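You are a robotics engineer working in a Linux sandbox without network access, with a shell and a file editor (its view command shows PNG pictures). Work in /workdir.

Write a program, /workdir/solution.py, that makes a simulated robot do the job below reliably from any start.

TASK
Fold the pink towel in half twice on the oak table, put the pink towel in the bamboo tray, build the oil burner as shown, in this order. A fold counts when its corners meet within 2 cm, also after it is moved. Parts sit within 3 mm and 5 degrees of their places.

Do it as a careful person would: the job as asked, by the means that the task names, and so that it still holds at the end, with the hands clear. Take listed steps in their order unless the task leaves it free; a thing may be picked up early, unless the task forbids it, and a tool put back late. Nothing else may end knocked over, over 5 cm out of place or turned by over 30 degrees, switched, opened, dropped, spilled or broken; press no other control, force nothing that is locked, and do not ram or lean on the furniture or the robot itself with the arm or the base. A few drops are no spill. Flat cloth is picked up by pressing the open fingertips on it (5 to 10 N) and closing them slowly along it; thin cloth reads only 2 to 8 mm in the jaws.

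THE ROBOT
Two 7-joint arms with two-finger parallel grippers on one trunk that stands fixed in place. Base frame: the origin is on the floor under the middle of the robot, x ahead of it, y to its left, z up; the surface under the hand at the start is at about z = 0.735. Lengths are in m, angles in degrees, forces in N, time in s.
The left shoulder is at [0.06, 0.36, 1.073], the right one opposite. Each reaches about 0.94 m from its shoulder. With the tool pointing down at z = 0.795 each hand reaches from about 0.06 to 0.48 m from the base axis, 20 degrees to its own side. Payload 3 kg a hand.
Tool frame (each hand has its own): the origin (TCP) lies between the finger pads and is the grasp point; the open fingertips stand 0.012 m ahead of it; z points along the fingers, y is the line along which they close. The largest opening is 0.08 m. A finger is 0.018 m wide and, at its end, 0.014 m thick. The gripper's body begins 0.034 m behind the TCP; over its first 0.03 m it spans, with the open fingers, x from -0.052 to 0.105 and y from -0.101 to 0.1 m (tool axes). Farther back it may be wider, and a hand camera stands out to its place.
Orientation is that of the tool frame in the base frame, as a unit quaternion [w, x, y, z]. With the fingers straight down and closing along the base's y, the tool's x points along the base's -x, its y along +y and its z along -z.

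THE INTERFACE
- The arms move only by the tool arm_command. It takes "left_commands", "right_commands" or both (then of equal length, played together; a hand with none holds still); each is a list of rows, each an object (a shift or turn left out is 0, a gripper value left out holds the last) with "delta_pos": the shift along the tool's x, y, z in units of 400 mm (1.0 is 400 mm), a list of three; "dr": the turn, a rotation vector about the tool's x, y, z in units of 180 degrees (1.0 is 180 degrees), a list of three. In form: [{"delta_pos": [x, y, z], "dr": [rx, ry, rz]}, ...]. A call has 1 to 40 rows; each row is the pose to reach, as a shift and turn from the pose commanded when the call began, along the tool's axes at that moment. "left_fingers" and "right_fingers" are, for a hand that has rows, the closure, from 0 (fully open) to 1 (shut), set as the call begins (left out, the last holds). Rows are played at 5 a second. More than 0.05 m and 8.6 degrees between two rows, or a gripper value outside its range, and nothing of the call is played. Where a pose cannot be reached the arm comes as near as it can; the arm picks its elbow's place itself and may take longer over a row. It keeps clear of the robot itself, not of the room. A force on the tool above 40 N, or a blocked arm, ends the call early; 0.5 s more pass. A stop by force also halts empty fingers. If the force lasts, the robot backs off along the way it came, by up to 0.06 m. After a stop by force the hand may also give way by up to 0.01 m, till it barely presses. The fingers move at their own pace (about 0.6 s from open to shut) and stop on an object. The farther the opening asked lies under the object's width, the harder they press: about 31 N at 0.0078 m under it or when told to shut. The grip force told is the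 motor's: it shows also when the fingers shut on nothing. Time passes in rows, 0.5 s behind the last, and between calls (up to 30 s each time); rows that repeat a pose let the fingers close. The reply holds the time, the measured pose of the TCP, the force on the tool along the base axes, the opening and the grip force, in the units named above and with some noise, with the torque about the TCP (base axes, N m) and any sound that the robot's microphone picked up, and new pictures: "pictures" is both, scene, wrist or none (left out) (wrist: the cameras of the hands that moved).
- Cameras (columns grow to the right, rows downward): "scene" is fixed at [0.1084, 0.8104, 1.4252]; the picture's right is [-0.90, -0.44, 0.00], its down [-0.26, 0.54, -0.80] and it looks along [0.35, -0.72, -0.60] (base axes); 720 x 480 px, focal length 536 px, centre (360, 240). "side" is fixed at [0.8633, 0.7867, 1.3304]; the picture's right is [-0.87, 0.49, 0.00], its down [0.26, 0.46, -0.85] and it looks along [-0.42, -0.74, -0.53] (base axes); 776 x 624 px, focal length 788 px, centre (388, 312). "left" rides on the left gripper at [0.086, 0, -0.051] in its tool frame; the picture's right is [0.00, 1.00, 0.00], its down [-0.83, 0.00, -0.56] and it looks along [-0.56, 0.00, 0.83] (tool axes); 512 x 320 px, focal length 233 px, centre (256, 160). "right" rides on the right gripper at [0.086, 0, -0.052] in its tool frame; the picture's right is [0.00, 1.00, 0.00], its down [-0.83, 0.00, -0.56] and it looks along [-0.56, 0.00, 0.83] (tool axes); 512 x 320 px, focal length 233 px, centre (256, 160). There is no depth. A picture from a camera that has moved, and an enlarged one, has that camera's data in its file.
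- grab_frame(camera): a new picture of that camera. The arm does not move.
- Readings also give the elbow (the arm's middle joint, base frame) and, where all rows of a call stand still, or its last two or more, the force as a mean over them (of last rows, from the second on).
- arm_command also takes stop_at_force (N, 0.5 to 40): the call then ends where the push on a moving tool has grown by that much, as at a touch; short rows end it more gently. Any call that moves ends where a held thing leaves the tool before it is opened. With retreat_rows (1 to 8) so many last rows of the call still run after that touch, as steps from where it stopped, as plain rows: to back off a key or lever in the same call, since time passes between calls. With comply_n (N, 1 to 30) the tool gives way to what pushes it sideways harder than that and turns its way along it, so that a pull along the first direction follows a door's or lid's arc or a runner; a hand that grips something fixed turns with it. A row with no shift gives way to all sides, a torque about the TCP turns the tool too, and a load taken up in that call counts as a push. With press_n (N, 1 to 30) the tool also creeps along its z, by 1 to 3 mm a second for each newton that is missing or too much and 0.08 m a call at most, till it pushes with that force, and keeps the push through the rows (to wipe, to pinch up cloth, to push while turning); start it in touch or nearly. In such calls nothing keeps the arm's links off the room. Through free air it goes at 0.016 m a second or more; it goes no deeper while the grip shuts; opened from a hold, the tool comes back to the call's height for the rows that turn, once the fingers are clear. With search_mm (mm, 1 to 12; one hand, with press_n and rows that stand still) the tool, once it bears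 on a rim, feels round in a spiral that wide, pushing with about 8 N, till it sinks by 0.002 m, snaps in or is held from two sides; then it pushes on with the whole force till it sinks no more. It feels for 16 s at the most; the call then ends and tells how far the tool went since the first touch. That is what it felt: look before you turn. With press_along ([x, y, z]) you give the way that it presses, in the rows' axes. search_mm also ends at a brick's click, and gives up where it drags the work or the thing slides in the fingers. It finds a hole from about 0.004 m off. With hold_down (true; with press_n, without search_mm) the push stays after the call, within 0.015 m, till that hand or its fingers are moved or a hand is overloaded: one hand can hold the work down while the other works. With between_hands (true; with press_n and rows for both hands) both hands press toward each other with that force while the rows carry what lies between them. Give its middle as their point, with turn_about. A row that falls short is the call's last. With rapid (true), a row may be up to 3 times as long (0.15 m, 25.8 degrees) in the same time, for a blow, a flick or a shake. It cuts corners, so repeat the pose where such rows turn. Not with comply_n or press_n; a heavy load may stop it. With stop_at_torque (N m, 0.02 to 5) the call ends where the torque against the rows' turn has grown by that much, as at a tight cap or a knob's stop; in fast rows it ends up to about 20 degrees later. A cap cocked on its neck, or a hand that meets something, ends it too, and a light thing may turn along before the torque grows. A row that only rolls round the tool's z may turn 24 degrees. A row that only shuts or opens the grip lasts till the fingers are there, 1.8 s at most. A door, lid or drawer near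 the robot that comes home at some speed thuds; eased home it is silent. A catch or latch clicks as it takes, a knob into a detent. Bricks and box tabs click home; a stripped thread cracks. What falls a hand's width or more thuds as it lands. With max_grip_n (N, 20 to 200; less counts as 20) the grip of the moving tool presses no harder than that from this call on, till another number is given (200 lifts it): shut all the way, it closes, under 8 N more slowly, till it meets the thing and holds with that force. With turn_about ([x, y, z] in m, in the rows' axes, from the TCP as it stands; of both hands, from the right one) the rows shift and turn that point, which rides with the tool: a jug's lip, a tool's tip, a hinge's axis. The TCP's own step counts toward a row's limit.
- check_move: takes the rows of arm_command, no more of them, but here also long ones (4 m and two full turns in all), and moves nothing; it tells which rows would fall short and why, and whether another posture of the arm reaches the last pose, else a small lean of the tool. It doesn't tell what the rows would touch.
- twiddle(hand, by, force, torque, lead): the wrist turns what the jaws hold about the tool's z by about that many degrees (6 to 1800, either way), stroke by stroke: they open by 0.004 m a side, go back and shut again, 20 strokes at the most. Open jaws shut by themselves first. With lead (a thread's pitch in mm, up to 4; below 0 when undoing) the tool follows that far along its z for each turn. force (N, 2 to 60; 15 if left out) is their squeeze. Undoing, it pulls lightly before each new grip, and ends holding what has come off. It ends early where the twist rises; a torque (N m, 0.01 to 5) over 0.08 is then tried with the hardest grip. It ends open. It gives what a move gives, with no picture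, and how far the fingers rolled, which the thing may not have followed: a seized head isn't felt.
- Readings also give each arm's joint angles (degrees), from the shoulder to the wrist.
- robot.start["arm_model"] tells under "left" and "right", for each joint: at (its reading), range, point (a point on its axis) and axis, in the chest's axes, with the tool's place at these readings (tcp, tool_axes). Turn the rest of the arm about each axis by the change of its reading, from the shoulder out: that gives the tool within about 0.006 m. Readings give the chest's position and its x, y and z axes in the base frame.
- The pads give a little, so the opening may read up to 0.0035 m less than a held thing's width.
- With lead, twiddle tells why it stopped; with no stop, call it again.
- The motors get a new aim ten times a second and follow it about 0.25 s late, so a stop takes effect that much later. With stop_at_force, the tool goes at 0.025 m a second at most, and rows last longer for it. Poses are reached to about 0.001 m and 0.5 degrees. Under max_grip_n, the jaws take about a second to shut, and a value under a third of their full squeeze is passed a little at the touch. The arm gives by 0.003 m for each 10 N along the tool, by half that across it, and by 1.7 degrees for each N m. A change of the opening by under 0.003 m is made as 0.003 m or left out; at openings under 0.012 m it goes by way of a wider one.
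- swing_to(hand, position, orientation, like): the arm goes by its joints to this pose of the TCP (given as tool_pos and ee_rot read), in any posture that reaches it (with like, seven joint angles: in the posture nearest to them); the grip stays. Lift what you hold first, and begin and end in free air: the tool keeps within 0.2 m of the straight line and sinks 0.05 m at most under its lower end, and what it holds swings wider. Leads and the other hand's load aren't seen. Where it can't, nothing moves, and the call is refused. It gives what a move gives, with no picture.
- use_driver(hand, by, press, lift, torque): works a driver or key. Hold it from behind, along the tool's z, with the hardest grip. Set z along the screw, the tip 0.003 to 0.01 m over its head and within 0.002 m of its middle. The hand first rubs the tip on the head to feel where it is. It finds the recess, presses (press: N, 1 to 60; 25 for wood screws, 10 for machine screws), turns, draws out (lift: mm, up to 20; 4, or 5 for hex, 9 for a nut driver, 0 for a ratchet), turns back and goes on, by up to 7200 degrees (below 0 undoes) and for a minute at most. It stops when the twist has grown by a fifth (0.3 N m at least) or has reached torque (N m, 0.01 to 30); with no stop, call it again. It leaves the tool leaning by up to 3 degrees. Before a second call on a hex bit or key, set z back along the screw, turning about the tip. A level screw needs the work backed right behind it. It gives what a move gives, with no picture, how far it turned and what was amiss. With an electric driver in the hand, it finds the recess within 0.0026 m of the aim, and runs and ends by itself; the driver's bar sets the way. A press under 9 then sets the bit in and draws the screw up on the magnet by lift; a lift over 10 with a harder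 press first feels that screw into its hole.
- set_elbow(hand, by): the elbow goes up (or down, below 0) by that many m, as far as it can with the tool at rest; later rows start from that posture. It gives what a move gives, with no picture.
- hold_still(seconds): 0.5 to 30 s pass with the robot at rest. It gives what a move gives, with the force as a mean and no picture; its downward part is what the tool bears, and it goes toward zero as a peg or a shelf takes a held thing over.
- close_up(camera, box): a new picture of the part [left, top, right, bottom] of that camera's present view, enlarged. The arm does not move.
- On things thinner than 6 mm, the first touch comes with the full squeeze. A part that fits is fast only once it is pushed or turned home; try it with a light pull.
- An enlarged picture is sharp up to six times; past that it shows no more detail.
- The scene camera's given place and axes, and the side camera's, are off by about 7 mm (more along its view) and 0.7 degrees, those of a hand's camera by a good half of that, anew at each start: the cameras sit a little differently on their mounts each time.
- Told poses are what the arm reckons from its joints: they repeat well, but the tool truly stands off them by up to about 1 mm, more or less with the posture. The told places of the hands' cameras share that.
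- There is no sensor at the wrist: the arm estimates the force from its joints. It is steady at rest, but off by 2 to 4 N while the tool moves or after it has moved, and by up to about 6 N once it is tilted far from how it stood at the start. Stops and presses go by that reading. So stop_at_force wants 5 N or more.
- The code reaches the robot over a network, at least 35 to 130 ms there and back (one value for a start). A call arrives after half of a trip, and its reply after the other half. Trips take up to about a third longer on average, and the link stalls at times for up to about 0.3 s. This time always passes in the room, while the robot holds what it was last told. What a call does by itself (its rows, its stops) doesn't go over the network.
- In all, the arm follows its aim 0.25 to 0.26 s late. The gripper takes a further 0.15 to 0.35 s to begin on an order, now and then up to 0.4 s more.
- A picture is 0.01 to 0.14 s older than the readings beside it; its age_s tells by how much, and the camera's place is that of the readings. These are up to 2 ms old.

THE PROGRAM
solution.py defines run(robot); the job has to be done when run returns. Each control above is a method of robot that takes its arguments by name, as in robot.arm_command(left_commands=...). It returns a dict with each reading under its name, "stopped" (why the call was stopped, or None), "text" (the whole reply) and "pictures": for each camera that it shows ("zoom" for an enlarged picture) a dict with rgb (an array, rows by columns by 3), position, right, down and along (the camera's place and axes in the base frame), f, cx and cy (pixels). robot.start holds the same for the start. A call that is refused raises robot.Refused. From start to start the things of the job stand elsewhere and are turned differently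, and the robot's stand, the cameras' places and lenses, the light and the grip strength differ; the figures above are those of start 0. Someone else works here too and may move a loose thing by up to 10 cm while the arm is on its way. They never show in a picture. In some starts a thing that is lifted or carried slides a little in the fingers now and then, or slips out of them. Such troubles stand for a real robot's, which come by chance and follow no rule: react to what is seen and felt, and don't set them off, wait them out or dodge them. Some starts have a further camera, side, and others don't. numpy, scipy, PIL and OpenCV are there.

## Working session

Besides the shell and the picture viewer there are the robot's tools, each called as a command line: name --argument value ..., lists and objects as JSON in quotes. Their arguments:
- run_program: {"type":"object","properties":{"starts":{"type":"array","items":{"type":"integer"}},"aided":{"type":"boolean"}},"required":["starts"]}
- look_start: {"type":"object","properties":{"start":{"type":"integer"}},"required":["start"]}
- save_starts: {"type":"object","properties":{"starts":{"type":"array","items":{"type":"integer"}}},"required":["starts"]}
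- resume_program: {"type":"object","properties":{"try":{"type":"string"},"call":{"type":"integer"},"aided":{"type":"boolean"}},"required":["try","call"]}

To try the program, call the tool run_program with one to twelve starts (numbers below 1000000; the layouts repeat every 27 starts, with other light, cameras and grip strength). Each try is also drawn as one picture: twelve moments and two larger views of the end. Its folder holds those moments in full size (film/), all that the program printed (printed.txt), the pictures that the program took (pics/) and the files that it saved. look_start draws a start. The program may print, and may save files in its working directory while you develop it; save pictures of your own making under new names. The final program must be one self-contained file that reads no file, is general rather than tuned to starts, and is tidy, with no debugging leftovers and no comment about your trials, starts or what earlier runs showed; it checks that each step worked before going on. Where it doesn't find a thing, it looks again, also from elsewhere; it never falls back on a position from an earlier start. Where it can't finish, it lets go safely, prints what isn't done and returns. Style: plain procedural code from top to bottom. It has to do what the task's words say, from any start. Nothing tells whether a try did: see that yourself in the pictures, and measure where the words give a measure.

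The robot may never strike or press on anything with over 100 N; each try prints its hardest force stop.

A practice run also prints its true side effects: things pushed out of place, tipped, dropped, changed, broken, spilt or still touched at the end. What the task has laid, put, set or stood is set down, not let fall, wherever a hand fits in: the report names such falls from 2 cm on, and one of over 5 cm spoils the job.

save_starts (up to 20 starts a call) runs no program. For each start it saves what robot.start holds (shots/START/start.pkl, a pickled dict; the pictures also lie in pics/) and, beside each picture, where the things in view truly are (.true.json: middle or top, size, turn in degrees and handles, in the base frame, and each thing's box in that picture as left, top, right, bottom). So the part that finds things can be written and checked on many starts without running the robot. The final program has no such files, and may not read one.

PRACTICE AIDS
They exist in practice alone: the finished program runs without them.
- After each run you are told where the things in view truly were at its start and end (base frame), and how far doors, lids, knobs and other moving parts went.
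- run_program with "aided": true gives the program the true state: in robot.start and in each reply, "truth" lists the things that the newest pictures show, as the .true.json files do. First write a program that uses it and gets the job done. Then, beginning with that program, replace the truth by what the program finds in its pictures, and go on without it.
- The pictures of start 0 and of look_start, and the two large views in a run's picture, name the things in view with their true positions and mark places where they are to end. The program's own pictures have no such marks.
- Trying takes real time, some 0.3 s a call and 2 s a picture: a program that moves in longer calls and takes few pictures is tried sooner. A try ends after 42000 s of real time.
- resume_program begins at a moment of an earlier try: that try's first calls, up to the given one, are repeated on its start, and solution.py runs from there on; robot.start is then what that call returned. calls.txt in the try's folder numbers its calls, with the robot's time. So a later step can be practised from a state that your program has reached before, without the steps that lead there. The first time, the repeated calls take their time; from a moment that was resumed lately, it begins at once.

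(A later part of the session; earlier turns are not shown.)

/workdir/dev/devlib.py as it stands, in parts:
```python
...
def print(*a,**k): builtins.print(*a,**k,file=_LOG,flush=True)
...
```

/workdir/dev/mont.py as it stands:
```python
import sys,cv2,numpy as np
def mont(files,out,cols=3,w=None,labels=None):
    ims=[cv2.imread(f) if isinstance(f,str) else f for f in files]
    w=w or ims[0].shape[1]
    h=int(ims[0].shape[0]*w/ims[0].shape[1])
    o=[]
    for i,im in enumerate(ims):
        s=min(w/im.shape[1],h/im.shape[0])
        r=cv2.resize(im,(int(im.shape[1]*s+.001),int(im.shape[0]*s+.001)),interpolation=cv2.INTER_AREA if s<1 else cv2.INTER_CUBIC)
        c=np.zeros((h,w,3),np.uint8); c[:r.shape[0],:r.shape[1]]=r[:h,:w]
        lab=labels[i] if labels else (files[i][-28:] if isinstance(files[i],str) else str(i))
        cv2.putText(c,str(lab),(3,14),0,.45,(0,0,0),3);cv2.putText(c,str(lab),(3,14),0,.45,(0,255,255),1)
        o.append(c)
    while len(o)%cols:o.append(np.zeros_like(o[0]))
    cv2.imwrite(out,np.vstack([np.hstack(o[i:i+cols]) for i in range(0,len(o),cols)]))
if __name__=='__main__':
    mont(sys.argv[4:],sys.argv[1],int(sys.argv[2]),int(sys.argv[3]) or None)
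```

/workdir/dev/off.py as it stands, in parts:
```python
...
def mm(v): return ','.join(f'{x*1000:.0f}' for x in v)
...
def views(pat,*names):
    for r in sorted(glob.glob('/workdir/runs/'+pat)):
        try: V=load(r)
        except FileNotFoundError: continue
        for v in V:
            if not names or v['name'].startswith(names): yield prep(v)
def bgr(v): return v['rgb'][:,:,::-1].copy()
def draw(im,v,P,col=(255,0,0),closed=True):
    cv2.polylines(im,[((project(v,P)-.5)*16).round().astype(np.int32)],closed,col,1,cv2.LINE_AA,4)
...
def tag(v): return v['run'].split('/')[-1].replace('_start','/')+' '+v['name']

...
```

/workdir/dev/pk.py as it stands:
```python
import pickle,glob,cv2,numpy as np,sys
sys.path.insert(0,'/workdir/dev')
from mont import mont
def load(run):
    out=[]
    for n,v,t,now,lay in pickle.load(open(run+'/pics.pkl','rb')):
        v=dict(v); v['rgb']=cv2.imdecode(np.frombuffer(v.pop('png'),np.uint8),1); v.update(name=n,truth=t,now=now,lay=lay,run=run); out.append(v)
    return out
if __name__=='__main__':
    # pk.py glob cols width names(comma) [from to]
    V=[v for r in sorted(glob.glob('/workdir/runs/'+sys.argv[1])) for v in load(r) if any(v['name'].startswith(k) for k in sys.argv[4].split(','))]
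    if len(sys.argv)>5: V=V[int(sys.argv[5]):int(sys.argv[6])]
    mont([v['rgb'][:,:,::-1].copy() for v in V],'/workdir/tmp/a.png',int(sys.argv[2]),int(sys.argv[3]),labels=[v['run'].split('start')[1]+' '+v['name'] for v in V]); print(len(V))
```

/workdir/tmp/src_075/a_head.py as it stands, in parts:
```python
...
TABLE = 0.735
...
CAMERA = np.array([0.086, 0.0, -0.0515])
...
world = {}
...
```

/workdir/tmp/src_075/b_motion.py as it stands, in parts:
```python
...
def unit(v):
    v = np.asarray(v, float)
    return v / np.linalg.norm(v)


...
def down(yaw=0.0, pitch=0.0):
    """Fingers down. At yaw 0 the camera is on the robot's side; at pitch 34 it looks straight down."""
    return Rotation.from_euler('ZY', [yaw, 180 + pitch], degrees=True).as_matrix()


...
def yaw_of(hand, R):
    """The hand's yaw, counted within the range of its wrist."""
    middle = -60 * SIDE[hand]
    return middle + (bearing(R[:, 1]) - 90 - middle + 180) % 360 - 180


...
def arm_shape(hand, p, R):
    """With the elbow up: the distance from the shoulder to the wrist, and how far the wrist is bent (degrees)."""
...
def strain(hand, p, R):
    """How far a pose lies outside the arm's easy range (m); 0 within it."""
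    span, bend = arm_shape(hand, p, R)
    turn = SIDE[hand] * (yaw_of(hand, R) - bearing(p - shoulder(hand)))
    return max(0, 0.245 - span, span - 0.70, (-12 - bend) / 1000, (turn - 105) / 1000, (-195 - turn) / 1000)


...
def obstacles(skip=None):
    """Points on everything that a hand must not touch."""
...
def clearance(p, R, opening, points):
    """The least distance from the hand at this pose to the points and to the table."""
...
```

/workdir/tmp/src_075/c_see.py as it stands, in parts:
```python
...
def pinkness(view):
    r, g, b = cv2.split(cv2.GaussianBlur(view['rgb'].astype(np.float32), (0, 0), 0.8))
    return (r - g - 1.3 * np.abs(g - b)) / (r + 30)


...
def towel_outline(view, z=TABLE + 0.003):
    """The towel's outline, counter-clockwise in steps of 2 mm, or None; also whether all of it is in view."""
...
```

```bash
cd /workdir && python3 dev/tt.py '076_start[5679][13569]' 3000 | sed -E 's/<[^>]*> //g; s/@[0-9]+ BEF[^@]*$//; s/@[0-9]+ BEF [^@]*//' | grep -v '^$' | awk '/^== 076_start66/{skip=1;next} /^==/{skip=0} !skip'
```

```text
== 076_start51 
@47 S.32 --241 --264 --180 1l(59) 1r(83) T331 1l(36) b8.4 T434 1r(59) b7.2 T358 
@119 S.37 1r(50) g3.8 1l(3) T479 1l(4) T480 1r(2) T357 
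@201 S.38 1r(54) g0.0 g4.6 1l(1) T461 1r(28) T480 1l(78) b6.5 T303 1r(1) T456 1r(3) T457 1l(75) b6.5 T423 
@364 S.23 1l(41) g7.6 1r(38) b6.5 1l(2) b0.0 1r(79) b9.1 1l(76) b9.9 1r(79) b10.6 m3.4 1l(28) b8.7 1r(44) b8.0 T377 1l(86) b8.4 T403 
@550 S.28 1l(75) g8.0 
@575 S.22 1l(62) g0.0 
@612 S.24 1l(61) g0.0 
@647 S.25 1l(11) g6.1 1r(38) 1l(86) b7.6 1r(33) b9.9 1l(2) 1r(1) T480 1r(1) T348 
@770 S.37 1r(48) g4.6 1l(0) T449 1r(1) T480 1l(2) T355 
@849 S.76 PP401 T353 
NOTE cap 
END t 1924.4 calls 898
== 076_start63 pre-chim.08/107.3 
@79 S.32 BB214 T268 1r(95) b7.8 1l(85) b7.3 1r(73) b8.1 T364 1l(1) T479 1r(35) b8.1 T452 1l(1) T336 
@225 S.34 1l(94) g3.1 !slip@235 
@241 S.29 1l(58) g3.9 1r(12) b6.7 1l(2) b7.0 T474 1r(72) T344 
@312 S.47 1r(52) g0.8 g0.0 g7.6 1l(1) T479 1r(0) T479 1l(1) T360 
@412 S.88 BP401 e0.0 1r(1) T480 1r(17) T357 
@506 S.82 PP398 e0.8 T360 
@560 STR L 3,-9 R 1,-4 [412,153 .93] e12.9 D61/14 
@580 PAC 15 z21: 1,-3 10,-11 2,-1 [209,156 .94] est5 !F40@590 b8.1 
@599 TRA 16 z38: -13,10 -12,-6 -9,3 [199,160 .94] est43 
@604 S.26 1r(35) g0.0 g5.0 1l(2) b7.0 T479 1r(0) T410 1l(1) T479 1l(1) T339 
@718 S.83 PP401 e0.0 e7.0 T368 
@776 STR L 2,-20 R 20,-12 [421,157 .95] e7.0 D59/14 
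@801 PAC 25 z17: 20,-12 7,-5 -3,-2 [207,161 .93] est26 
@809 S.27 1r(90) g3.9 1l(1) T452 1r(5) T480 1l(1) T365 
@886 S.98 PP398 e0.0 T365 @937 m9.4 !LIM@940 m18.1 Ul !LIM@948 m73.2 Ur 
NOTE cap 
END t 1942.6 calls 956
== 076_start76 
@71 S.34 BB258 T301 
@100 S.85 PB373 T351 
@132 S.88 PP396 T358 
@174 STR L -3,-15 R 1,-9 [418,153 .94] e6.5 D51/-9 
@196 PAC 31 z18: 1,-6 4,16 8,24 [212,155 .94] est35 
@200 S.28 1r(112) g5.0 1l(132) b7.5 T368 1r(58) 1l(39) b8.5 T312 1r(16) b7.0 T479 1r(1) T360 
@308 S.76 -P398 1r(53) g0.0 g3.9 1l(9) T421 1l(1) T315 1r(3) T480 1r(1) T350 
@408 S.87 PP400 T383 
@448 STR L 2,-30 R 1,-16 [420,156 .92] e0.0 D50/9 
@461 STR L 2,-30 R 1,-16 [420,156 .93] e0.0 D51/8 
@474 STR L 2,-30 R 1,-16 [420,156 .93] e8.4 D50/9 
@495 PAC 18 z23: 5,-17 10,-1 9,-6 [208,160 .94] est18 b8.7 
@516 TRA 24 z30: -6,-13 -6,11 -5,10 [209,160 .92] est36 
@520 S.26 1r(19) g5.0 1l(128) b9.3 1r(141) b9.2 1l(73) b8.1 T353 1r(5) b9.3 T420 1r(103) b7.8 T351 
@630 S.4 1l(79) g0.0 g5.3 1r(50) b7.2 1l(17) b7.0 T458 1r(2) T480 1l(4) T479 1r(0) T352 
@765 S.86 QP400 !slip@784 T355 
@806 STR L 1,-16 R -1,-11 [427,153 .93] e0.0 D50/1 
@819 STR L 1,-16 R -1,-11 [428,154 .92] e0.0 D51/1 
@832 STR L 1,-16 R -1,-11 [428,154 .93] e0.0 D49/3 
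@845 S.51 1r(185) g0.0 g4.0 !slip@864 
@869 S.49 1l(123) g5.0 1r(1) b6.5 1l(2) T481 1r(1) T352 
NOTE cap 
END t 1967.2 calls 942
== 076_start79 
@40 S.31 BB257 !F40@45 b0.0 
@75 S.35 1r(104) g7.2 1l(4) 1r(3) T479 1l(2) T356 
@144 S.86 PP407 e0.0 Ul 
@187 S.82 BP397 T361 
@221 S.99 BB409 !F40@242 T384 
@269 S.87 BB405 T380 
@310 S.88 PP403 e2.4 T364 @346 m10.1 !MEET@349 m21.4 Ul !LIM@357 m76.9 !MEET@358 m9.4 !MEET@359 m9.8 !MEET@360 m9.8 !MEET@361 m9.8 !MEET@362 m9.8 !MEET@363 m9.8 !MEET@364 m9.8 !MEET@365 m9.8 !MEET@366 m9.8 !MEET@367 m9.8 !MEET@368 m9.8 !MEET@369 m9.8 !MEET@370 m9.8 !MEET@371 m9.8 !MEET@372 m9.8 !LIM@373 m127.0 Ur 
@376 STR L 1,-16 R 4,-4 [416,158 .96] e7.2 D61/14 
@396 PAC 22 z20: 4,-4 14,-16 5,-1 [216,165 .93] est24 
@400 S.27 1r(117) g0.3 g0.0 g7.8 1l(77) 1r(126) b7.8 T342 1l(2) 1r(4) T480 1r(5) T479 1l(3) T368 
@548 S.82 BP406 T381 
@585 S.95 BP413 !slip@609 T373 
@625 S.82 BP405 T363 
@664 S.9 BB404 T364 
@703 S.87 PP403 e0.0 T357 
@765 STR L -15,-17 R -21,-3 [435,183 .77] 
@769 S.47 1l(106) g0.0 g4.5 1r(87) b7.2 T351 1l(3) T463 1l(3) T470 1r(4) T354 
@877 S.86 BP407 T370 
@914 S.93 BP409 T384 
@954 S.88 BP400 T359 
NOTE cap 
END t 1901.7 calls 993
== 076_start95 
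@74 S.32 BB189 --163 --248 1l(52) !slip@86 
@93 S.34 1r(51) g5.7 1l(46) b8.4 1r(34) b8.6 m2.1 1l(4) b8.2 1r(2) 1l(2) T399 1r(1) T480 1l(2) T351 
@238 S.85 PP398 e6.7 T364 
@282 STR L -17,-10 R 9,-7 [421,153 .91] e6.7 D55/12 
@302 PAC 33 z13: 9,-5 2,-6 -16,16 [206,170 .92] est23 !F40@314 
@318 PAC 30 z12: 6,-4 -2,-8 -18,15 [202,172 .91] 
@320 S.28 1r(110) g6.1 1l(3) 1r(122) b8.0 1l(40) b6.5 1r(16) b9.1 
@415 S.18 1r(6) g6.1 1l(4) 1r(2) T308 1l(2) T479 1l(1) !F40@497 T479 1r(0) T355 
@529 S.98 PB397 T361 
@563 S.86 QP395 e0.0 !LIM@584 e2.3 !LIM@597 m81.0 !LIM@598 m3.6 !LIM@599 m19.3 !LIM@602 m6.5 !LIM@603 m6.8 !LIM@604 m6.3 !LIM@605 m9.0 !LIM@606 m9.1 Ul 
@617 S.83 PP391 e2.1 T366 
@664 STR L 2,-18 R -3,-12 [426,151 .92] e7.2 D50/14 
@684 PAC 26 z26: 3,-14 -20,-5 -22,-5 [212,159 .92] est29 
@688 S.27 1r(83) g4.2 1l(67) b9.1 T278 1r(30) b10.4 1l(2) T476 1r(1) T319 1l(1) T400 1r(2) T480 1l(0) T357 
@830 S.81 PQ400 e0.0 !LIM@851 e0.0 !LIM@856 m17.6 !LIM@858 m11.8 !LIM@859 m6.2 !LIM@860 m6.4 Ul e0.0 Ul 
@888 S.8 -P399 1r(44) g0.4 g0.0 
@917 S.79 1r(53) g0.4 g1.7 g4.4 1l(2) T408 1r(1) T473 1l(63) b6.8 T358 
NOTE cap 
END t 1934.3 calls 1004
```

```bash
cd /workdir && for s in 68 66 60 27 34 48 50; do python3 dev/tt.py "076_start$s" 3000 | sed -E 's/<[^>]*> //g; s/@[0-9]+ BEF[^@]*$//; s/@[0-9]+ BEF [^@]*//; s/ teal:.*//' | grep -v '^$'; done
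```

```text
== 076_start68 
@88 S.32 BB193 --250 1r(5) 1l(4) T442 1l(1) T352 
@142 S.8 PP398 e7.9 T359 @178 m10.2 !MEET@181 m21.6 !LIM@183 m113.6 !MEET@184 m9.8 !MEET@185 m9.8 !MEET@186 m9.8 !MEET@187 m9.8 !MEET@188 m9.8 !MEET@189 m9.8 !MEET@190 m9.8 !MEET@191 m9.8 !MEET@192 m9.8 !MEET@193 m9.8 !MEET@194 m9.8 !MEET@195 m9.8 !MEET@196 m9.8 !MEET@197 m9.8 !MEET@198 m9.8 !LIM@199 m125.4 Ul 
@204 STR L 0,-19 R 5,-13 [424,157 .92] e7.9 D61/14 
@225 PAC 27 z16: 0,-1 14,-0 11,24 [213,158 .93] est25 
@229 S.27 1r(110) g4.7 1l(3) T464 1r(1) T481 1l(1) T358 
@307 S.82 PP402 e0.0 !slip@343 T365 1l(1) T480 1r(5) T479 1l(1) T359 
@417 S.82 PP398 e0.0 e2.2 T367 @463 m10.2 !MEET@466 m22.2 !LIM@467 m110.7 !MEET@468 m9.4 !MEET@469 m9.8 !MEET@470 m9.8 !MEET@471 m9.8 !MEET@472 m9.8 !MEET@473 m9.8 !MEET@474 m9.8 !MEET@475 m9.8 !MEET@476 m9.8 !MEET@477 m9.8 !MEET@478 m9.8 !MEET@479 m9.8 !MEET@480 m9.8 !MEET@481 m9.8 !MEET@482 m9.8 !LIM@483 m123.7 Ul 
@489 STR L 5,-16 R 4,-3 [417,154 .94] e7.2 D56/14 
@509 PAC 19 z24: 3,-3 18,-6 7,2 [206,158 .95] est14 !F40@520 b8.3 
@530 TRA 20 z23: -3,3 10,-12 4,3 [210,160 .94] est15
END t 1130.9 calls 623
== 076_start66 at-chim.50/0.5 
@58 S.35 B-270 B-187 1l(1) 1r(3) T349 1l(1) T479 1l(1) T344 
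@129 S.85 PP404 e2.5 e1.1 T364 
@184 STR L 3,-16 R 0,-3 [419,157 .94] e6.5 D50/-7 
@204 PAC 30 z16: -2,-3 7,16 3,27 [215,159 .94] est33 
@208 S.28 1r(19) g4.3 1l(2) T479 1l(1) T368 
@260 S.87 PP405 T367 
@300 STR L -4,-17 R -8,-6 [422,158 .93] e0.0 D50/-2 
@313 STR L -4,-17 R -8,-6 [421,158 .93] e0.0 D49/-1 
@326 STR L -4,-17 R -8,-6 [420,158 .93] e0.0 D50/-2 
@339 S.5 1r(76) g4.3 1l(1) T454 1l(0) T310 1r(13) T479 1r(2) T348 
@428 S.87 PB403 e0.0 T355 
@472 S.88 PP404 !slip@481 e2.2 T382 
@517 STR L 6,-3 R 9,15 [423,156 .94] e7.5 D49/-4 
@540 PAC 31 z27: 9,15 9,-16 3,2 [212,158 .95] est21 !F40@553 b8.3 
@562 TRA 21 z27: 6,8 -6,-9 -10,5 [210,165 .94] est15
END t 1184.5 calls 646
== 076_start60 
@47 S.33 BB257 b7.0 T308 
@77 S.89 PB386 T365 
@110 S.0 PP400 e0.0 !LIM@143 m66.7 !LIM@150 m9.0 !LIM@154 m80.9 !LIM@159 m54.2 Ur 
@162 S.99 PP392 T368 @198 m10.0 Ul 
@211 STR L 4,-8 R -4,-5 [419,152 .95] e11.2 D60/14 
@235 PAC 50 z24: -4,-3 10,-4 14,43 [206,157 .95] est40 
@241 S.26 1r(27) g4.6 1l(32) b7.0 T479 1l(3) T372 
@295 S.82 PP402 e2.4 T369 
@336 STR L 8,-8 R -19,-4 [433,155 .91] 
@338 S.51 1l(85) g4.6 1r(56) b12.6 T391 1l(2) T457 1r(80) 1r(3) T481 1l(6) T480 1r(2) T357 
@467 S.87 BP402 e2.4 T364 
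@503 S.82 PP401 T377 
@549 STR L 1,-10 R -0,-8 [420,154 .94] e7.0 D60/14 
@572 PAC 15 z26: 1,-7 13,-9 10,1 [208,158 .93] est16 !F40@582 b8.0 
@593 TRA 13 z24: -1,-5 5,-4 3,7 [204,160 .93] est19
END t 1303.4 calls 680
== 076_start27 
@38 S.35 BB259 T306 
@67 S.78 BB359 b6.8 T324 
@101 S.89 PP399 T367 
@151 STR L -4,-15 R -20,-4 [421,158 .91] e7.7 D61/14 
@177 PAC 20 z23: -19,-6 -6,-16 -7,-5 [211,162 .93] est20 !F40@189 b7.7 
@199 TRA 21 z20: -18,-11 -7,-13 -12,1 [211,159 .91] est19 b8.7 
@216 TRA 21 z18: -13,-17 1,-18 -9,-3 [209,158 .91] est15
END t 561.3 calls 302
== 076_start34 
@37 S.34 -B273 1r(41) 1l(2) T435 1r(19) b6.7 T447 1l(2) T480 1r(2) T354 
@140 S.77 BP400 T361 
@172 S.99 BP402 T363 
@205 S.85 BB397 !F40@214 b2.5 T361 
@238 S.86 PP399 e2.5 T359 
@280 STR L -19,-12 R -21,-7 [428,143 .92] 
@284 S.48 1l(139) g4.7 1r(34) b7.0 1l(39) !F40@323 T475 1r(36) T402 1l(4) b2.5 1r(4) T429 1l(76) b8.5 T473 
@430 S.24 1l(20) g8.1 1r(5) 
@452 S.2 1l(42) !slip@459 g7.0 1r(55) b8.8 m2.7 1l(124) b8.3 1r(3) 1l(23) !F40@530 T479 1r(6) T479 1l(1) T364 
@587 S.82 PP398 T355 
@630 STR L 7,-12 R -33,-5 [417,154 .94] e10.6 D60/14 
@654 PAC 13 z29: 2,-3 10,-7 2,3 [209,157 .94] est9 b8.8 
@678 TRA 20 z23: 2,-3 3,-8 -6,10 [209,161 .93] est19
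END t 1616.9 calls 771
== 076_start48 
@47 S.34 BB260 T301 
@76 S.85 1r(40) g0.0 g3.8 1l(30) b6.6 1r(77) b7.3 T418 1r(3) b0.0 1r(59) b7.7 1l(68) b8.8 T399 1r(4) 1l(3) T480 
@236 S.45 1r(55) g0.0 g4.2 1l(1) T479 1l(1) T359 1r(22) T480 1r(1) T351 
@338 S.86 BB400 T368 
@373 S.83 PP401 !slip@393 Ul 1l(2) T479 1r(3) T478 1l(1) T350 
@472 S.85 PB399 !slip@493 Ul 
@503 S.77 BP393 T353 
@536 S.88 PP400 T371 half? 
@579 S.0 PB399 e0.0 !LIM@614 e0.0 Ul 
@629 S.0 BB396 T351 
@662 S.84 PP400 T362 
@706 STR L -3,-13 R -16,0 [416,157 .92] e6.6 D60/14 
@731 PAC 14 z19: -11,0 -4,-6 -2,8 [205,154 .95] est17 !F40@746 b8.8 
@754 TRA 17 z18: -2,-9 -1,-13 -5,4 [209,160 .92] est19
END t 1629.3 calls 838
== 076_start50 
@49 S.34 BB256 T297 
@80 S.81 BP372 T344 
@113 S.84 BB401 T357 
@145 S.86 BP398 T367 
@179 S.85 BP359 1r(4) T478 1r(1) T301 Ul 1l(1) T480 1l(2) T353 
@277 S.82 PP401 T362 
@322 STR L -43,-11 R -48,-1 [420,138 .92] 
@326 S.45 1r(67) g0.0 g3.4 1l(39) b7.0 1r(3) T473 1l(9) b7.3 T416 1r(77) 1l(55) 1r(3) T479 1l(2) T352 
@491 S.85 PP400 e2.0 !slip@509 
@518 S.85 PP394 e2.5 T361 
@561 STR L 1,-19 R 4,-8 [420,154 .94] e8.4 D61/14 
@584 PAC 20 z20: 3,-8 13,-15 10,-0 [213,158 .92] est21 !F40@593 b7.3 
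@603 PAC 12 z20: -2,-8 0,-12 1,-1 [201,155 .94] est12 !F40@616 b7.6 
@626 TRA 18 z21: -7,-6 -2,-11 -2,7 [212,159 .91] est17
END t 1382.9 calls 718
```

```bash
cd /workdir && grep -n -B14 -A6 "@178 MISS" runs/076_start68/log.txt | cut -c1-260; grep -n -B12 -A4 "@198 MISS" runs/076_start60/log.txt | cut -c1-220; sed -n 172,184p runs/076_start68/calls.txt | cut -c1-200
```

```text
10-  l shift -2,-2 (1.0) @111 bite gap 3.6 z 751
11-  @114 taut 442 gaps 3.2,4.0
12-  tips l:0.86,0.07 1,2
13-  @122 one l 73,43 dir -11 true 1
14-  l shift 1,0 (0.5) @129 bite gap 4.7 z 750
15-  @132 taut 352 gaps 4.7,4.0
16-@142 t=265.1 spread: open 0.8 212,189 212,-190 28,-209 1,182
17-  hem 3.01 -0,185 27,-212 len 398 q 0.86 0.94 PP
18-  l shift 0,-1 (0.8)    l [1, 22, 12, 152, -102, 6, 23] @153 edge gap 2.9 z 752
19-  r shift -1,12 (0.8) @163 edge gap 7.9 z 753
20-  @167 taut 359 gaps 2.5,4.0
21-  half ['-25,196 err -6,1', '-26,-197 err -3,-0']
22-@175 BEFORE L 20,-16,20 R 20,-19,26
23-  [@178 left hand out of reach, approached as far as the arm can: row 1 (row 1: joint 4 at its end (1 is at the shoulder); short by 0.005 m and 0.0 degrees)]
24:  @178 MISS 10.2 -20,1,-35 -19,1,-30
25-  [@181 left hand out of reach, approached as far as the arm can: row 1 (row 1: the arm would meet the robot's body; short by 0.042 m and 0.0 degrees)]
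26-  @181 MISS 21.6 -59,4,-63 -30,2,-30
27-  [@183 left hand out of reach, approached as far as the arm can: row 1 (row 1: joint 4 at its end (1 is at the shoulder); short by 0.038 m and 0.0 degrees)]
28-  @183 MISS 113.6 -225,-252,-303
29-  [@184 left hand out of reach, approached as far as the arm can: row 1 (row 1: the arm would meet the robot's body; short by 0.039 m and 0.0 degrees)]
30-  @184 MISS 9.8 -21,14,-30
26-  [@159 right hand out of reach, approached as far as the arm can: row 3 (row 3: joint 6, 7 at its end (1 is at the shoulder); short by 0.031 m and 1.0 degrees)]
27-  @159 MISS 54.2 -199,18,-84
28-  unwind r [-92, 22, 123, 139, 125, -33, -209]     to r [0, 12, 8, 97, -2, 71, 8]
29-@162 t=294.8 spread: open 0.99 257,199 278,-194 -14,-194 -32,196
30-@164 t=296.2 spread: open 0.99 257,199 278,-194 -14,-194 -32,196
31-  hem 3.02 -33,196 -18,-195 len 392 q 0.85 0.98 PP
32-  l shift 2,-0 (0.9)    l [23, 26, 14, 146, -67, 12, 19] @175 edge gap 5.3 z 752
33-  r shift 2,3 (1.0) @184 edge gap 4.6 z 752
34-  @187 taut 368 gaps 4.6,2.4
35-  half ['11,217 err -1,1', '-21,-174 err -7,2']
36-@195 BEFORE L 25,-17,21 R 14,-14,34
37-  [@198 right hand out of reach, approached as far as the arm can: row 1 (row 1: joint 4 at its end (1 is at the shoulder); short by 0.005 m and 0.0 degrees)]
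38:  @198 MISS 10.0 -21,1,-29 -20,0,-35
39-  unwind l [-115, -28, 110, 95, 27, 76, -10]     to l [6, 12, 1, 97, 0, 71, 8]
40-@211 STRIP L 4,-8 R -4,-5
41-  box 419,152 fill 0.95
42-  spot D 60 room 14  r shift -1,1 (0.8) @222 edge gap 11.2 z 754
172 317.8 s grab_frame
173 321.0 s arm_command
174 321.1 s grab_frame
175 321.1 s grab_frame
176 322.3 s arm_command
177 323.7 s arm_command
178 324.8 s arm_command
179 324.9 s grab_frame
180 324.9 s grab_frame
181 325.8 s arm_command
182 326.6 s set_elbow
183 327.5 s arm_command
184 328.3 s arm_command
```

```bash
cd /workdir && cat dev/m8.py; for r in 074 075 076; do echo $r; grep -h "  half" runs/${r}_*/log.txt | sed -E "s/ err [-0-9,]+//g; s/[][' ]//g; s/half//" | awk -F, '{printf "%s/%s ", $1,$3}'; echo; done; python3 dev/pk.py '076_start79' 4 380 spread 2 18
```

```text
exec(open('/workdir/dev/off.py').read())
A=[]
for pat in sys.argv[1:]:
  for v in views(pat,'half'):
    world.update(v['lay']['world']); o,y=world['place']
    c=np.array([t for t in v['truth'] if t['name']=='pink towel'][0]['own_corners'])
    e=towel_outline(v)[0]; k=corner_near(e,o+.01*heading(y)+SIDE[v['hand']]*LONG/2*heading(y+90),.05)
    if k is None: continue
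    t=min(c,key=lambda p:np.linalg.norm(p-k[0])); err=(k[0]-t)@heading(y)
    A.append((err,v,k))
import pickle; pickle.dump(A,open('tmp/half.pkl','wb'))
A.sort(key=lambda a:a[0]); B=A[:12:2]+A[-40::7]
mont([bgr(v) for e,v,k in B],'tmp/a.png',4,420,[tag(v)+' '+mm([e]) for e,v,k in B]); print(mm([a[0] for a in A]))
074
4/-14 4/8 1/6 23/-5 20/None 20/None -15/-13 -3/-19 14/-20 2/-10 -0/12 -23/4 8/4 -7/-12 20/-27 
075
5/3 3/9 11/1 -11/-11 6/10 -1/18 10/-24 7/8 0/-7 -5/-23 9/-11 5/13 -19/-13 16/-21 -3/8 7/2 -18/3 6/2 11/6 -4/3 
076
-18/-17 7/7 -18/2 -19/None -16/None -25/-23 17/14 -7/-15 -17/-16 11/-21 -11/2 -21/-10 -5/-15 6/-28 -18/-17 -1/11 -8/4 -2/-13 -25/-26 -17/-23 3/-7 -18/4 -8/4 -13/-26 28/2 28/-15 -16/-2 
16
```

View /workdir/tmp/a.png

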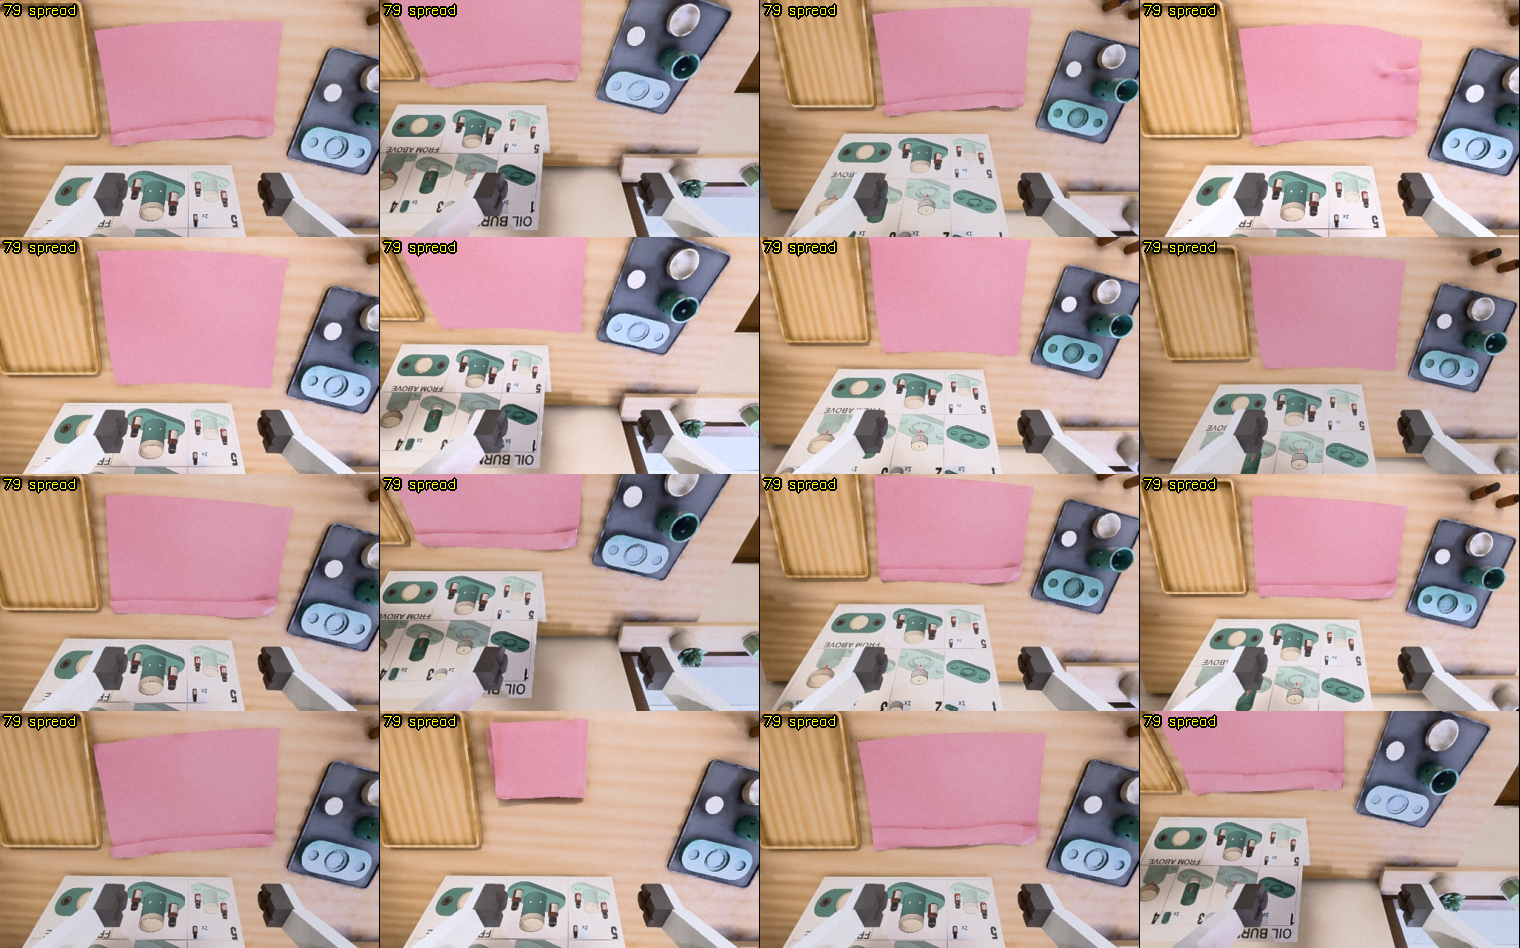

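```bash
cd /workdir && grep -H -E "  hem .* len (39|40|41)[0-9] .* (BP|PB|BB)" runs/076_*/log.txt | sed -E 's/runs.076_start//; s/.log.txt: +hem//' ; python3 dev/m7.py '076_start79' '076_start34' '076_start48' | cut -c1-200 | head -20
```

```text
34 2.57 63,222 7,-174 len 400 q 0.66 0.87 BP
34 2.88 0,210 -25,-191 len 402 q 0.71 0.91 BP
34 2.71 27,214 -16,-181 len 397 q 0.79 0.76 BB
48 2.40 7,206 0,-195 len 400 q 0.65 0.66 BB
48 2.64 4,204 14,-195 len 399 q 0.88 0.71 PB
48 2.69 1,183 18,-210 len 393 q 0.70 0.97 BP
48 2.77 -13,222 -28,-177 len 399 q 0.81 0.71 PB
48 2.74 -9,220 -30,-176 len 396 q 0.80 0.72 BB
50 2.45 72,228 -10,-164 len 401 q 0.79 0.69 BB
50 2.18 11,200 19,-199 len 398 q 0.49 0.71 BP
60 2.76 36,227 -16,-171 len 402 q 0.72 0.98 BP
63 2.63 -20,184 27,-214 len 401 q 0.68 0.88 BP
66 2.42 -1,213 -25,-190 len 403 q 0.72 0.75 PB
79 2.44 38,200 2,-195 len 397 q 0.67 0.85 BP
79 2.68 -3,217 -30,-191 len 409 q 0.61 0.80 BB
79 2.44 23,226 -14,-177 len 405 q 0.62 0.62 BB
79 2.63 1,212 5,-194 len 406 q 0.61 0.84 BP
79 2.36 -4,212 -23,-201 len 413 q 0.61 0.44 BP
79 2.65 53,208 11,-196 len 405 q 0.71 0.84 BP
79 2.83 -1,213 -24,-190 len 404 q 0.80 0.77 BB
79 2.26 -0,205 6,-202 len 407 q 0.39 0.66 BP
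79 2.62 21,224 -29,-182 len 409 q 0.49 0.98 BP
79 2.86 17,220 -24,-178 len 400 q 0.72 0.90 BP
95 2.78 9,205 -17,-191 len 397 q 0.93 0.70 PB
076_start79 | 144 | ['BP'] | 340,-9,735 | 2 | far | 275 | hit ['41,-213,755'] yaw 50 r 17,-187 table 1 strain 0.000 clear 0.000
076_start79 | 148 | ['PP'] | 340,-9,735 | 2 | far | 275 | hit ['41,-213,755'] yaw 50 r 16,-187 table 1 strain 0.000 clear 0.000
076_start79 | 310 | ['PP'] | 340,-9,735 | 2 | far | 275 | hit ['59,-214,755'] yaw 49 r 24,-194 table 1 strain 0.000 clear 0.000
076_start79 | 585 | ['BP'] | 340,-9,735 | 2 | far | 275 | hit ['15,-213,755'] yaw 47 r -8,-186 table 1 strain 0.000 clear 0.000
076_start79 | 591 | ['BP'] | 340,-9,735 | 2 | far | 275 | hit ['15,-213,755'] yaw 48 r -9,-186 table 1 strain 0.000 clear 0.000
076_start79 | 625 | ['BP'] | 340,-9,735 | 2 | far | 275 | hit ['52,-214,755'] yaw 42 r 27,-184 table 1 strain 0.000 clear 0.000
076_start79 | 881 | ['BP'] | 340,-9,735 | 2 | far | 275 | hit ['43,-214,755'] yaw 50 r 19,-187 table 1 strain 0.000 clear 0.000
```

```bash
cd /workdir && cat > dev/p4.py <<'E'
exec(open('/workdir/dev/off.py').read())
for pat in sys.argv[1:]:
  o=[]
  for v in views(pat,'spread'):
    world.update(v['lay']['world']); e,w=towel_outline(v); p,R=v['tool']
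    o.append(f"@{v['lay']['call']} p{np.degrees(np.arcsin(R[2,0])):.0f} y{yaw_of('right',R):.0f} h{v['position'][2]-TABLE:.2f} {'W' if w else 'cut'}")
  print(pat,' | '.join(o))
E
python3 dev/p4.py 076_start79 076_start48 075_start36 075_start43
```

```text
076_start79 @40 p21 y-0 h0.40 W | @75 p21 y0 h0.40 W | @144 p21 y-0 h0.40 cut | @146 p-0 y0 h0.43 cut | @148 p21 y0 h0.49 W | @187 p21 y-0 h0.40 W | @221 p21 y0 h0.40 cut | @225 p-0 y0 h0.43 cut | @229 p21 y0 h0.48 cut | @233 p21 y-0 h0.49 W | @269 p21 y0 h0.40 cut | @273 p0 y-0 h0.43 cut | @275 p21 y-0 h0.49 cut | @277 p21 y-0 h0.48 W | @310 p21 y0 h0.40 W | @400 p21 y0 h0.40 W | @548 p21 y-0 h0.40 cut | @550 p0 y0 h0.43 cut | @552 p21 y-0 h0.48 W | @585 p21 y-0 h0.40 cut | @587 p0 y0 h0.43 cut | @589 p21 y0 h0.49 cut | @591 p21 y0 h0.49 cut | @625 p21 y-0 h0.40 cut | @627 p-0 y-0 h0.43 cut | @629 p21 y0 h0.49 W | @664 p21 y-0 h0.40 cut | @666 p-0 y-0 h0.43 cut | @668 p21 y0 h0.49 W | @703 p21 y0 h0.40 cut | @705 p-0 y-0 h0.43 cut | @707 p21 y0 h0.49 cut | @709 p21 y-0 h0.49 W | @769 p21 y-0 h0.40 W | @877 p21 y0 h0.40 cut | @879 p0 y-0 h0.43 cut | @881 p21 y0 h0.49 W | @914 p21 y-0 h0.40 cut | @916 p-0 y0 h0.43 cut | @918 p21 y-0 h0.49 cut | @920 p21 y-0 h0.48 W | @954 p21 y0 h0.40 cut | @957 p0 y-0 h0.43 cut | @960 p21 y0 h0.49 W
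076_start48 @47 p21 y0 h0.40 W | @76 p21 y0 h0.40 cut | @78 p21 y0 h0.46 W | @236 p21 y-0 h0.40 W | @338 p21 y0 h0.40 W | @373 p21 y0 h0.40 W | @472 p21 y0 h0.40 W | @503 p21 y0 h0.40 W | @536 p21 y-0 h0.40 W | @579 p21 y-0 h0.40 W | @629 p21 y-0 h0.40 W | @662 p21 y0 h0.40 W
075_start36 @69 p21 y0 h0.40 W | @172 p21 y0 h0.40 W | @249 p21 y0 h0.40 W | @358 p21 y-0 h0.40 W | @415 p21 y0 h0.40 W
075_start43 @36 p21 y0 h0.39 W | @128 p21 y0 h0.39 W | @242 p21 y0 h0.39 cut | @244 p21 y-0 h0.45 W | @259 p21 y0 h0.39 cut | @261 p21 y0 h0.45 W | @273 p22 y0 h0.39 cut | @275 p21 y0 h0.45 W | @287 p21 y-0 h0.39 cut | @289 p21 y0 h0.45 W | @301 p21 y-0 h0.39 cut | @303 p21 y0 h0.45 W | @375 p21 y0 h0.39 cut | @377 p21 y-0 h0.45 W | @419 p21 y0 h0.39 W | @583 p21 y0 h0.39 cut
```

```bash
cd /workdir && cat > dev/p5.py <<'E'
exec(open('/workdir/dev/off.py').read())
V=[v for v in views('076_start79','spread') if v['lay']['call'] in(144,146,148)]
for v in V: print(v['lay']['call'],mm(v['tool'][0]),np.round(v['now']['right_joint angles']))
v=V[0]; world.update(v['lay']['world']); target=towel_outline(v)[0].mean(0); points=obstacles(); print(mm(target))
for pitch in (21,30,10,40,0):
    R=down(0,pitch); p=target-R@(.46*unit([-0.365, 0, 0.931])+CAMERA); print(pitch,mm(p),strain('right',p,R),clearance(p,R,.08,points),arm_shape('right',p,R))
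E
python3 dev/p5.py
```

```text
144 516,-4,1057 [29. 17.  5. 97. 10. 84. 32.]
146 509,166,1114 [43. 26.  9. 77. -4. 78. 52.]
148 570,-11,1140 [ 26.  25.   6.  73.   9. 101.  32.]
591,167,738
21 650,167,1119 0.10731747095036703 0.35527746041412833 (np.float64(0.807317470950367), np.float64(113.347530914132))
30 709,167,1105 0.17341399792471024 0.2693485898779704 (np.float64(0.8734139979247102), np.float64(118.51974181074084))
10 576,167,1123 0.02583262146886045 0.3455003568259008 (np.float64(0.7258326214688604), np.float64(106.63934234942735))
40 771,167,1079 0.24450122340203728 0.20026856615904362 (np.float64(0.9445012234020372), np.float64(123.8096957892038))
0 509,167,1115 0 0.33696456330351915 (np.float64(0.6535725752753366), np.float64(77.98736717601741))
```

```bash
cd /workdir && cat > dev/p6.py <<'E'
exec(open('/workdir/dev/off.py').read())
I=[];T=[]
for pat,calls in (('076_start79',(144,269,877)),('076_start48',(338,472)),('076_start50',(145,))):
  for v in views(pat,'spread'):
    if v['lay']['call'] not in calls: continue
    world.update(v['lay']['world']); e,w=towel_outline(v); im=bgr(v); draw(im,v,e); I.append(im); T.append(tag(v))
    p=pinkness(v); I.append(cv2.applyColorMap(np.clip((p+.2)/.7*255,0,255).astype(np.uint8),cv2.COLORMAP_JET)); T.append(f'{np.median(p[p>.13]):.2f}')
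mont(I,'tmp/a.png',4,420,T)
E
python3 dev/p6.py
```

```text
(no output)
```

View /workdir/tmp/a.png

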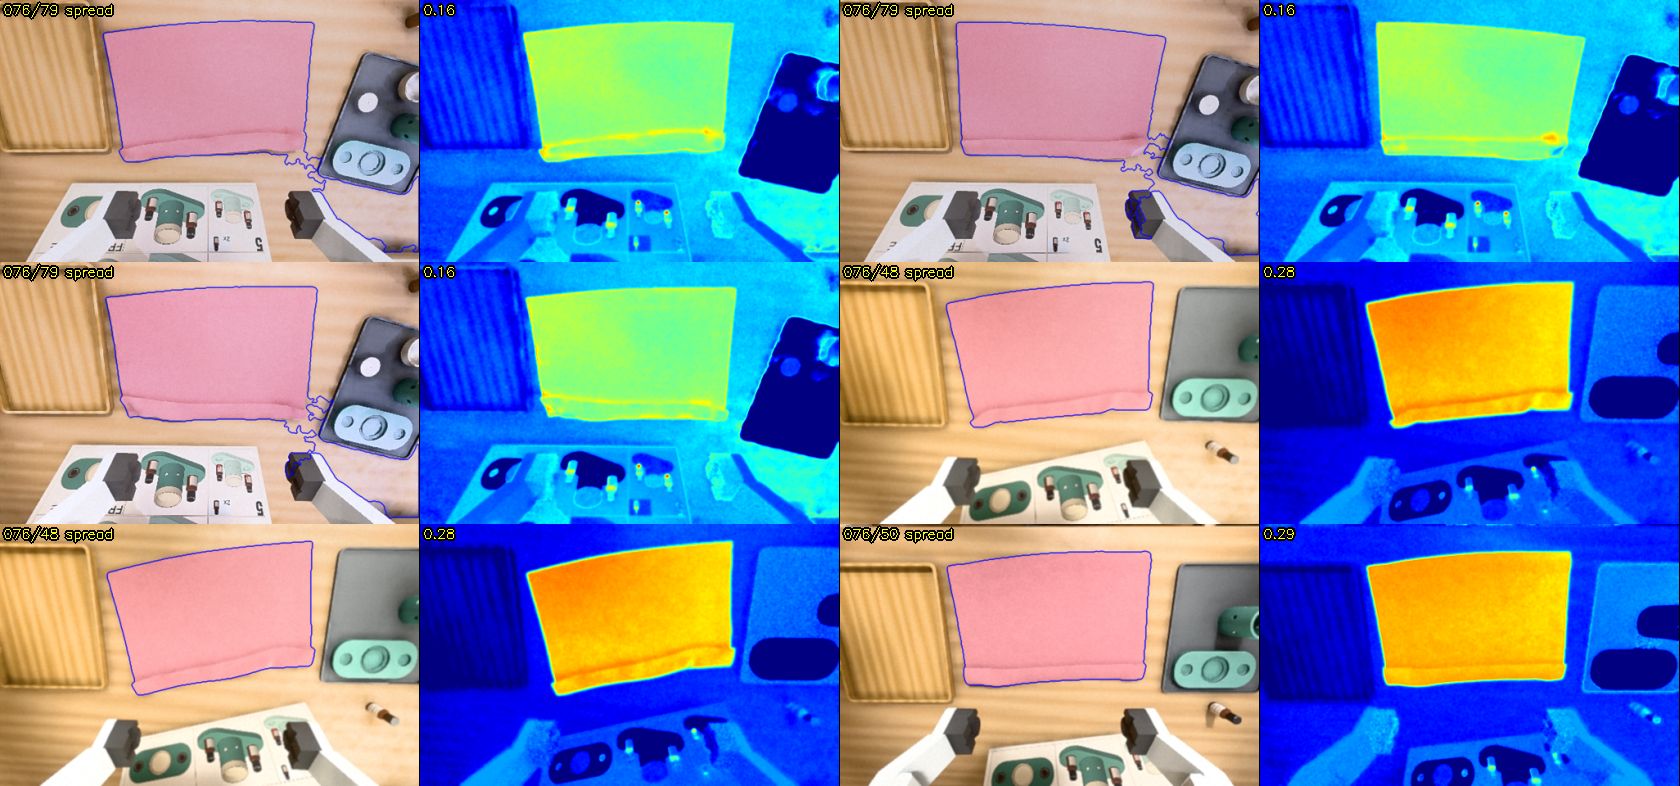

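```bash
cd /workdir && cat > dev/p7.py <<'E'
# statistics of corner offsets through a cycle
import sys,glob,re,numpy as np
C=[]
num=lambda s:[int(x) for x in re.findall(r'-?\d+',s)]
for r in sorted(sum((glob.glob('/workdir/runs/'+p) for p in sys.argv[1:]),[])):
    c={}
    for l in open(r+'/log.txt'):
        if m:=re.search(r'taut (\d+) gaps (.*)',l): T=m[1]; G=m[2]
        if m:=re.search(r'BEFORE L (.*)',l): c={'r':r.split('start')[1],'b1':num(m[1]),'T':T,'G':G}; C.append(c)
        elif m:=re.search(r'BEFORE (.*)',l): c['b2']=num(m[1])
        if m:=re.search(r'STRIP (.*)',l): c['s']=num(m[1])
        if (m:=re.search(r'spot D (\d+) room (\S+).*gap (\S+)',l)): c['D']=f'D{m[1]}/{m[2]} g{m[3]}'
        if m:=re.search(r'PACKET spread (\d+) z\d+: (.*) \|',l): c.setdefault('p',num(m[2])); c.setdefault('P',m[1])
        if m:=re.search(r'TRAY spread (\d+) z\d+: (.*) \|',l): c.setdefault('t',num(m[2])); c.setdefault('TT',m[1])
f=lambda v,k:' '.join(','.join(map(str,v[i:i+k])) for i in range(0,len(v),k))
if __name__=='__main__':
  for c in C: print(c['r'],'T'+c['T'],c['G'],'b1',f(c['b1'],3),'| s',f(c.get('s',[]),2),*(['|',c['D'],'b2',f(c['b2'],3)[0:],'| P',c.get('P'),f(c.get('p',[]),2)] if 'b2' in c else []))
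E
python3 dev/p7.py '076*'
```

```text
27 T367 3.7,2.8 b1 18,-8,32 24,-8,43 | s -4,-15 -20,-4 | D61/14 g7.7 b2 -19,-5,16 -2,25,65 19,63,27 53,30 | P 20 -19,-6 -6,-16 -7,-5
34 T359 2.5,2.7 b1 2,-11,41 0,-6,47 | s -19,-12 -21,-7
34 T355 2.5,3.8 b1 25,-13,27 -1,-5,47 | s 7,-12 -33,-5 | D60/14 g10.6 b2 3,-3,17 13,33,65 31,76,50 63,40 | P 13 2,-3 10,-7 2,3
48 T362 3.5,2.8 b1 17,-10,26 26,-8,42 | s -3,-13 -16,0 | D60/14 g6.6 b2 -11,0,13 4,33,67 31,70,58 60,39 | P 14 -11,0 -4,-6 -2,8
50 T362 3.6,3.6 b1 -24,-7,35 -19,-6,39 | s -43,-11 -48,-1
50 T361 2.2,2.8 b1 23,-26,26 21,-13,38 | s 1,-19 4,-8 | D61/14 g8.4 b2 5,-7,19 25,53,60 28,60,39 68,36 | P 20 3,-8 13,-15 10,0
51 T353 2.7,2.7 b1 24,-15,38 20,6,29 | s 
60 T368 4.6,2.4 b1 25,-17,21 14,-14,34 | s 4,-8 -4,-5 | D60/14 g11.2 b2 -3,-3,11 18,56,43 28,57,50 65,36 | P 50 -4,-3 10,-4 14,43
60 T369 2.4,2.4 b1 28,-13,33 5,-10,37 | s 8,-8 -19,-4
60 T377 3.5,2.4 b1 24,-6,39 19,-12,38 | s 1,-10 0,-8 | D60/14 g7.0 b2 1,-7,8 16,33,67 39,71,58 65,41 | P 15 1,-7 13,-9 10,1
63 T360 3.1,2.2 b1 24,-19,23 5,-5,15 | s 3,-9 1,-4 | D61/14 g12.9 b2 2,-3,13 19,60,49 18,72,41 67,40 | P 15 1,-3 10,-11 2,-1
63 T368 4.8,2.5 b1 23,-14,32 35,-18,26 | s 2,-20 20,-12 | D59/14 g7.0 b2 20,-13,8 6,26,46 34,66,55 69,31 | P 25 20,-12 7,-5 -3,-2
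63 T365 2.8,3.1 b1 20,-16,36 26,-6,14 | s 
66 T364 2.5,2.9 b1 25,-12,33 17,-11,33 | s 3,-16 0,-3 | D50/-7 g6.5 b2 -2,-2,16 10,39,48 7,45,47 52,46 | P 30 -2,-3 7,16 3,27
66 T367 3.0,3.4 b1 19,-8,29 18,7,41 | s -4,-17 -8,-6
66 T382 4.2,1.6 b1 28,-4,37 25,-12,24 | s 6,-3 9,15 | D49/-4 g7.5 b2 10,16,9 12,56,65 24,78,28 55,47 | P 31 9,15 9,-16 3,2
68 T359 2.5,4.0 b1 20,-16,20 20,-19,26 | s 0,-19 5,-13 | D61/14 g7.9 b2 1,-1,14 18,37,62 26,44,53 67,41 | P 27 0,-1 14,0 11,24
68 T367 4.3,2.2 b1 22,-22,22 6,-2,13 | s 5,-16 4,-3 | D56/14 g7.2 b2 3,-3,12 17,38,63 19,73,35 61,44 | P 19 3,-3 18,-6 7,2
76 T358 3.9,2.9 b1 19,-21,21 20,-11,40 | s -3,-15 1,-9 | D51/-9 g6.5 b2 1,-6,12 5,33,41 10,38,43 57,39 | P 31 1,-6 4,16 8,24
76 T383 2.2,4.7 b1 17,-12,25 19,-24,32 | s 2,-30 1,-16 | D50/9 g8.4 b2 5,-16,6 13,20,47 17,63,30 55,36 | P 18 5,-17 10,-1 9,-6
76 T355 2.7,2.7 b1 10,-15,19 19,-10,43 | s 1,-16 -1,-11
79 T364 2.4,2.4 b1 21,-34,29 19,-6,36 | s 1,-16 4,-4 | D61/14 g7.2 b2 4,-4,14 17,20,63 19,67,26 65,38 | P 22 4,-4 14,-16 5,-1
79 T357 3.0,2.7 b1 3,-19,18 -4,-6,39 | s -15,-17 -21,-3
95 T364 4.7,2.7 b1 3,-10,22 24,-15,25 | s -17,-10 9,-7 | D55/12 g6.7 b2 10,-5,16 12,34,66 7,48,67 62,39 | P 33 9,-5 2,-6 -16,16
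95 T366 2.7,2.1 b1 25,-10,21 1,-3,33 | s 2,-18 -3,-12 | D50/14 g7.2 b2 5,-13,20 -19,11,44 18,68,46 35,35 | P 26 3,-14 -20,-5 -22,-5
```

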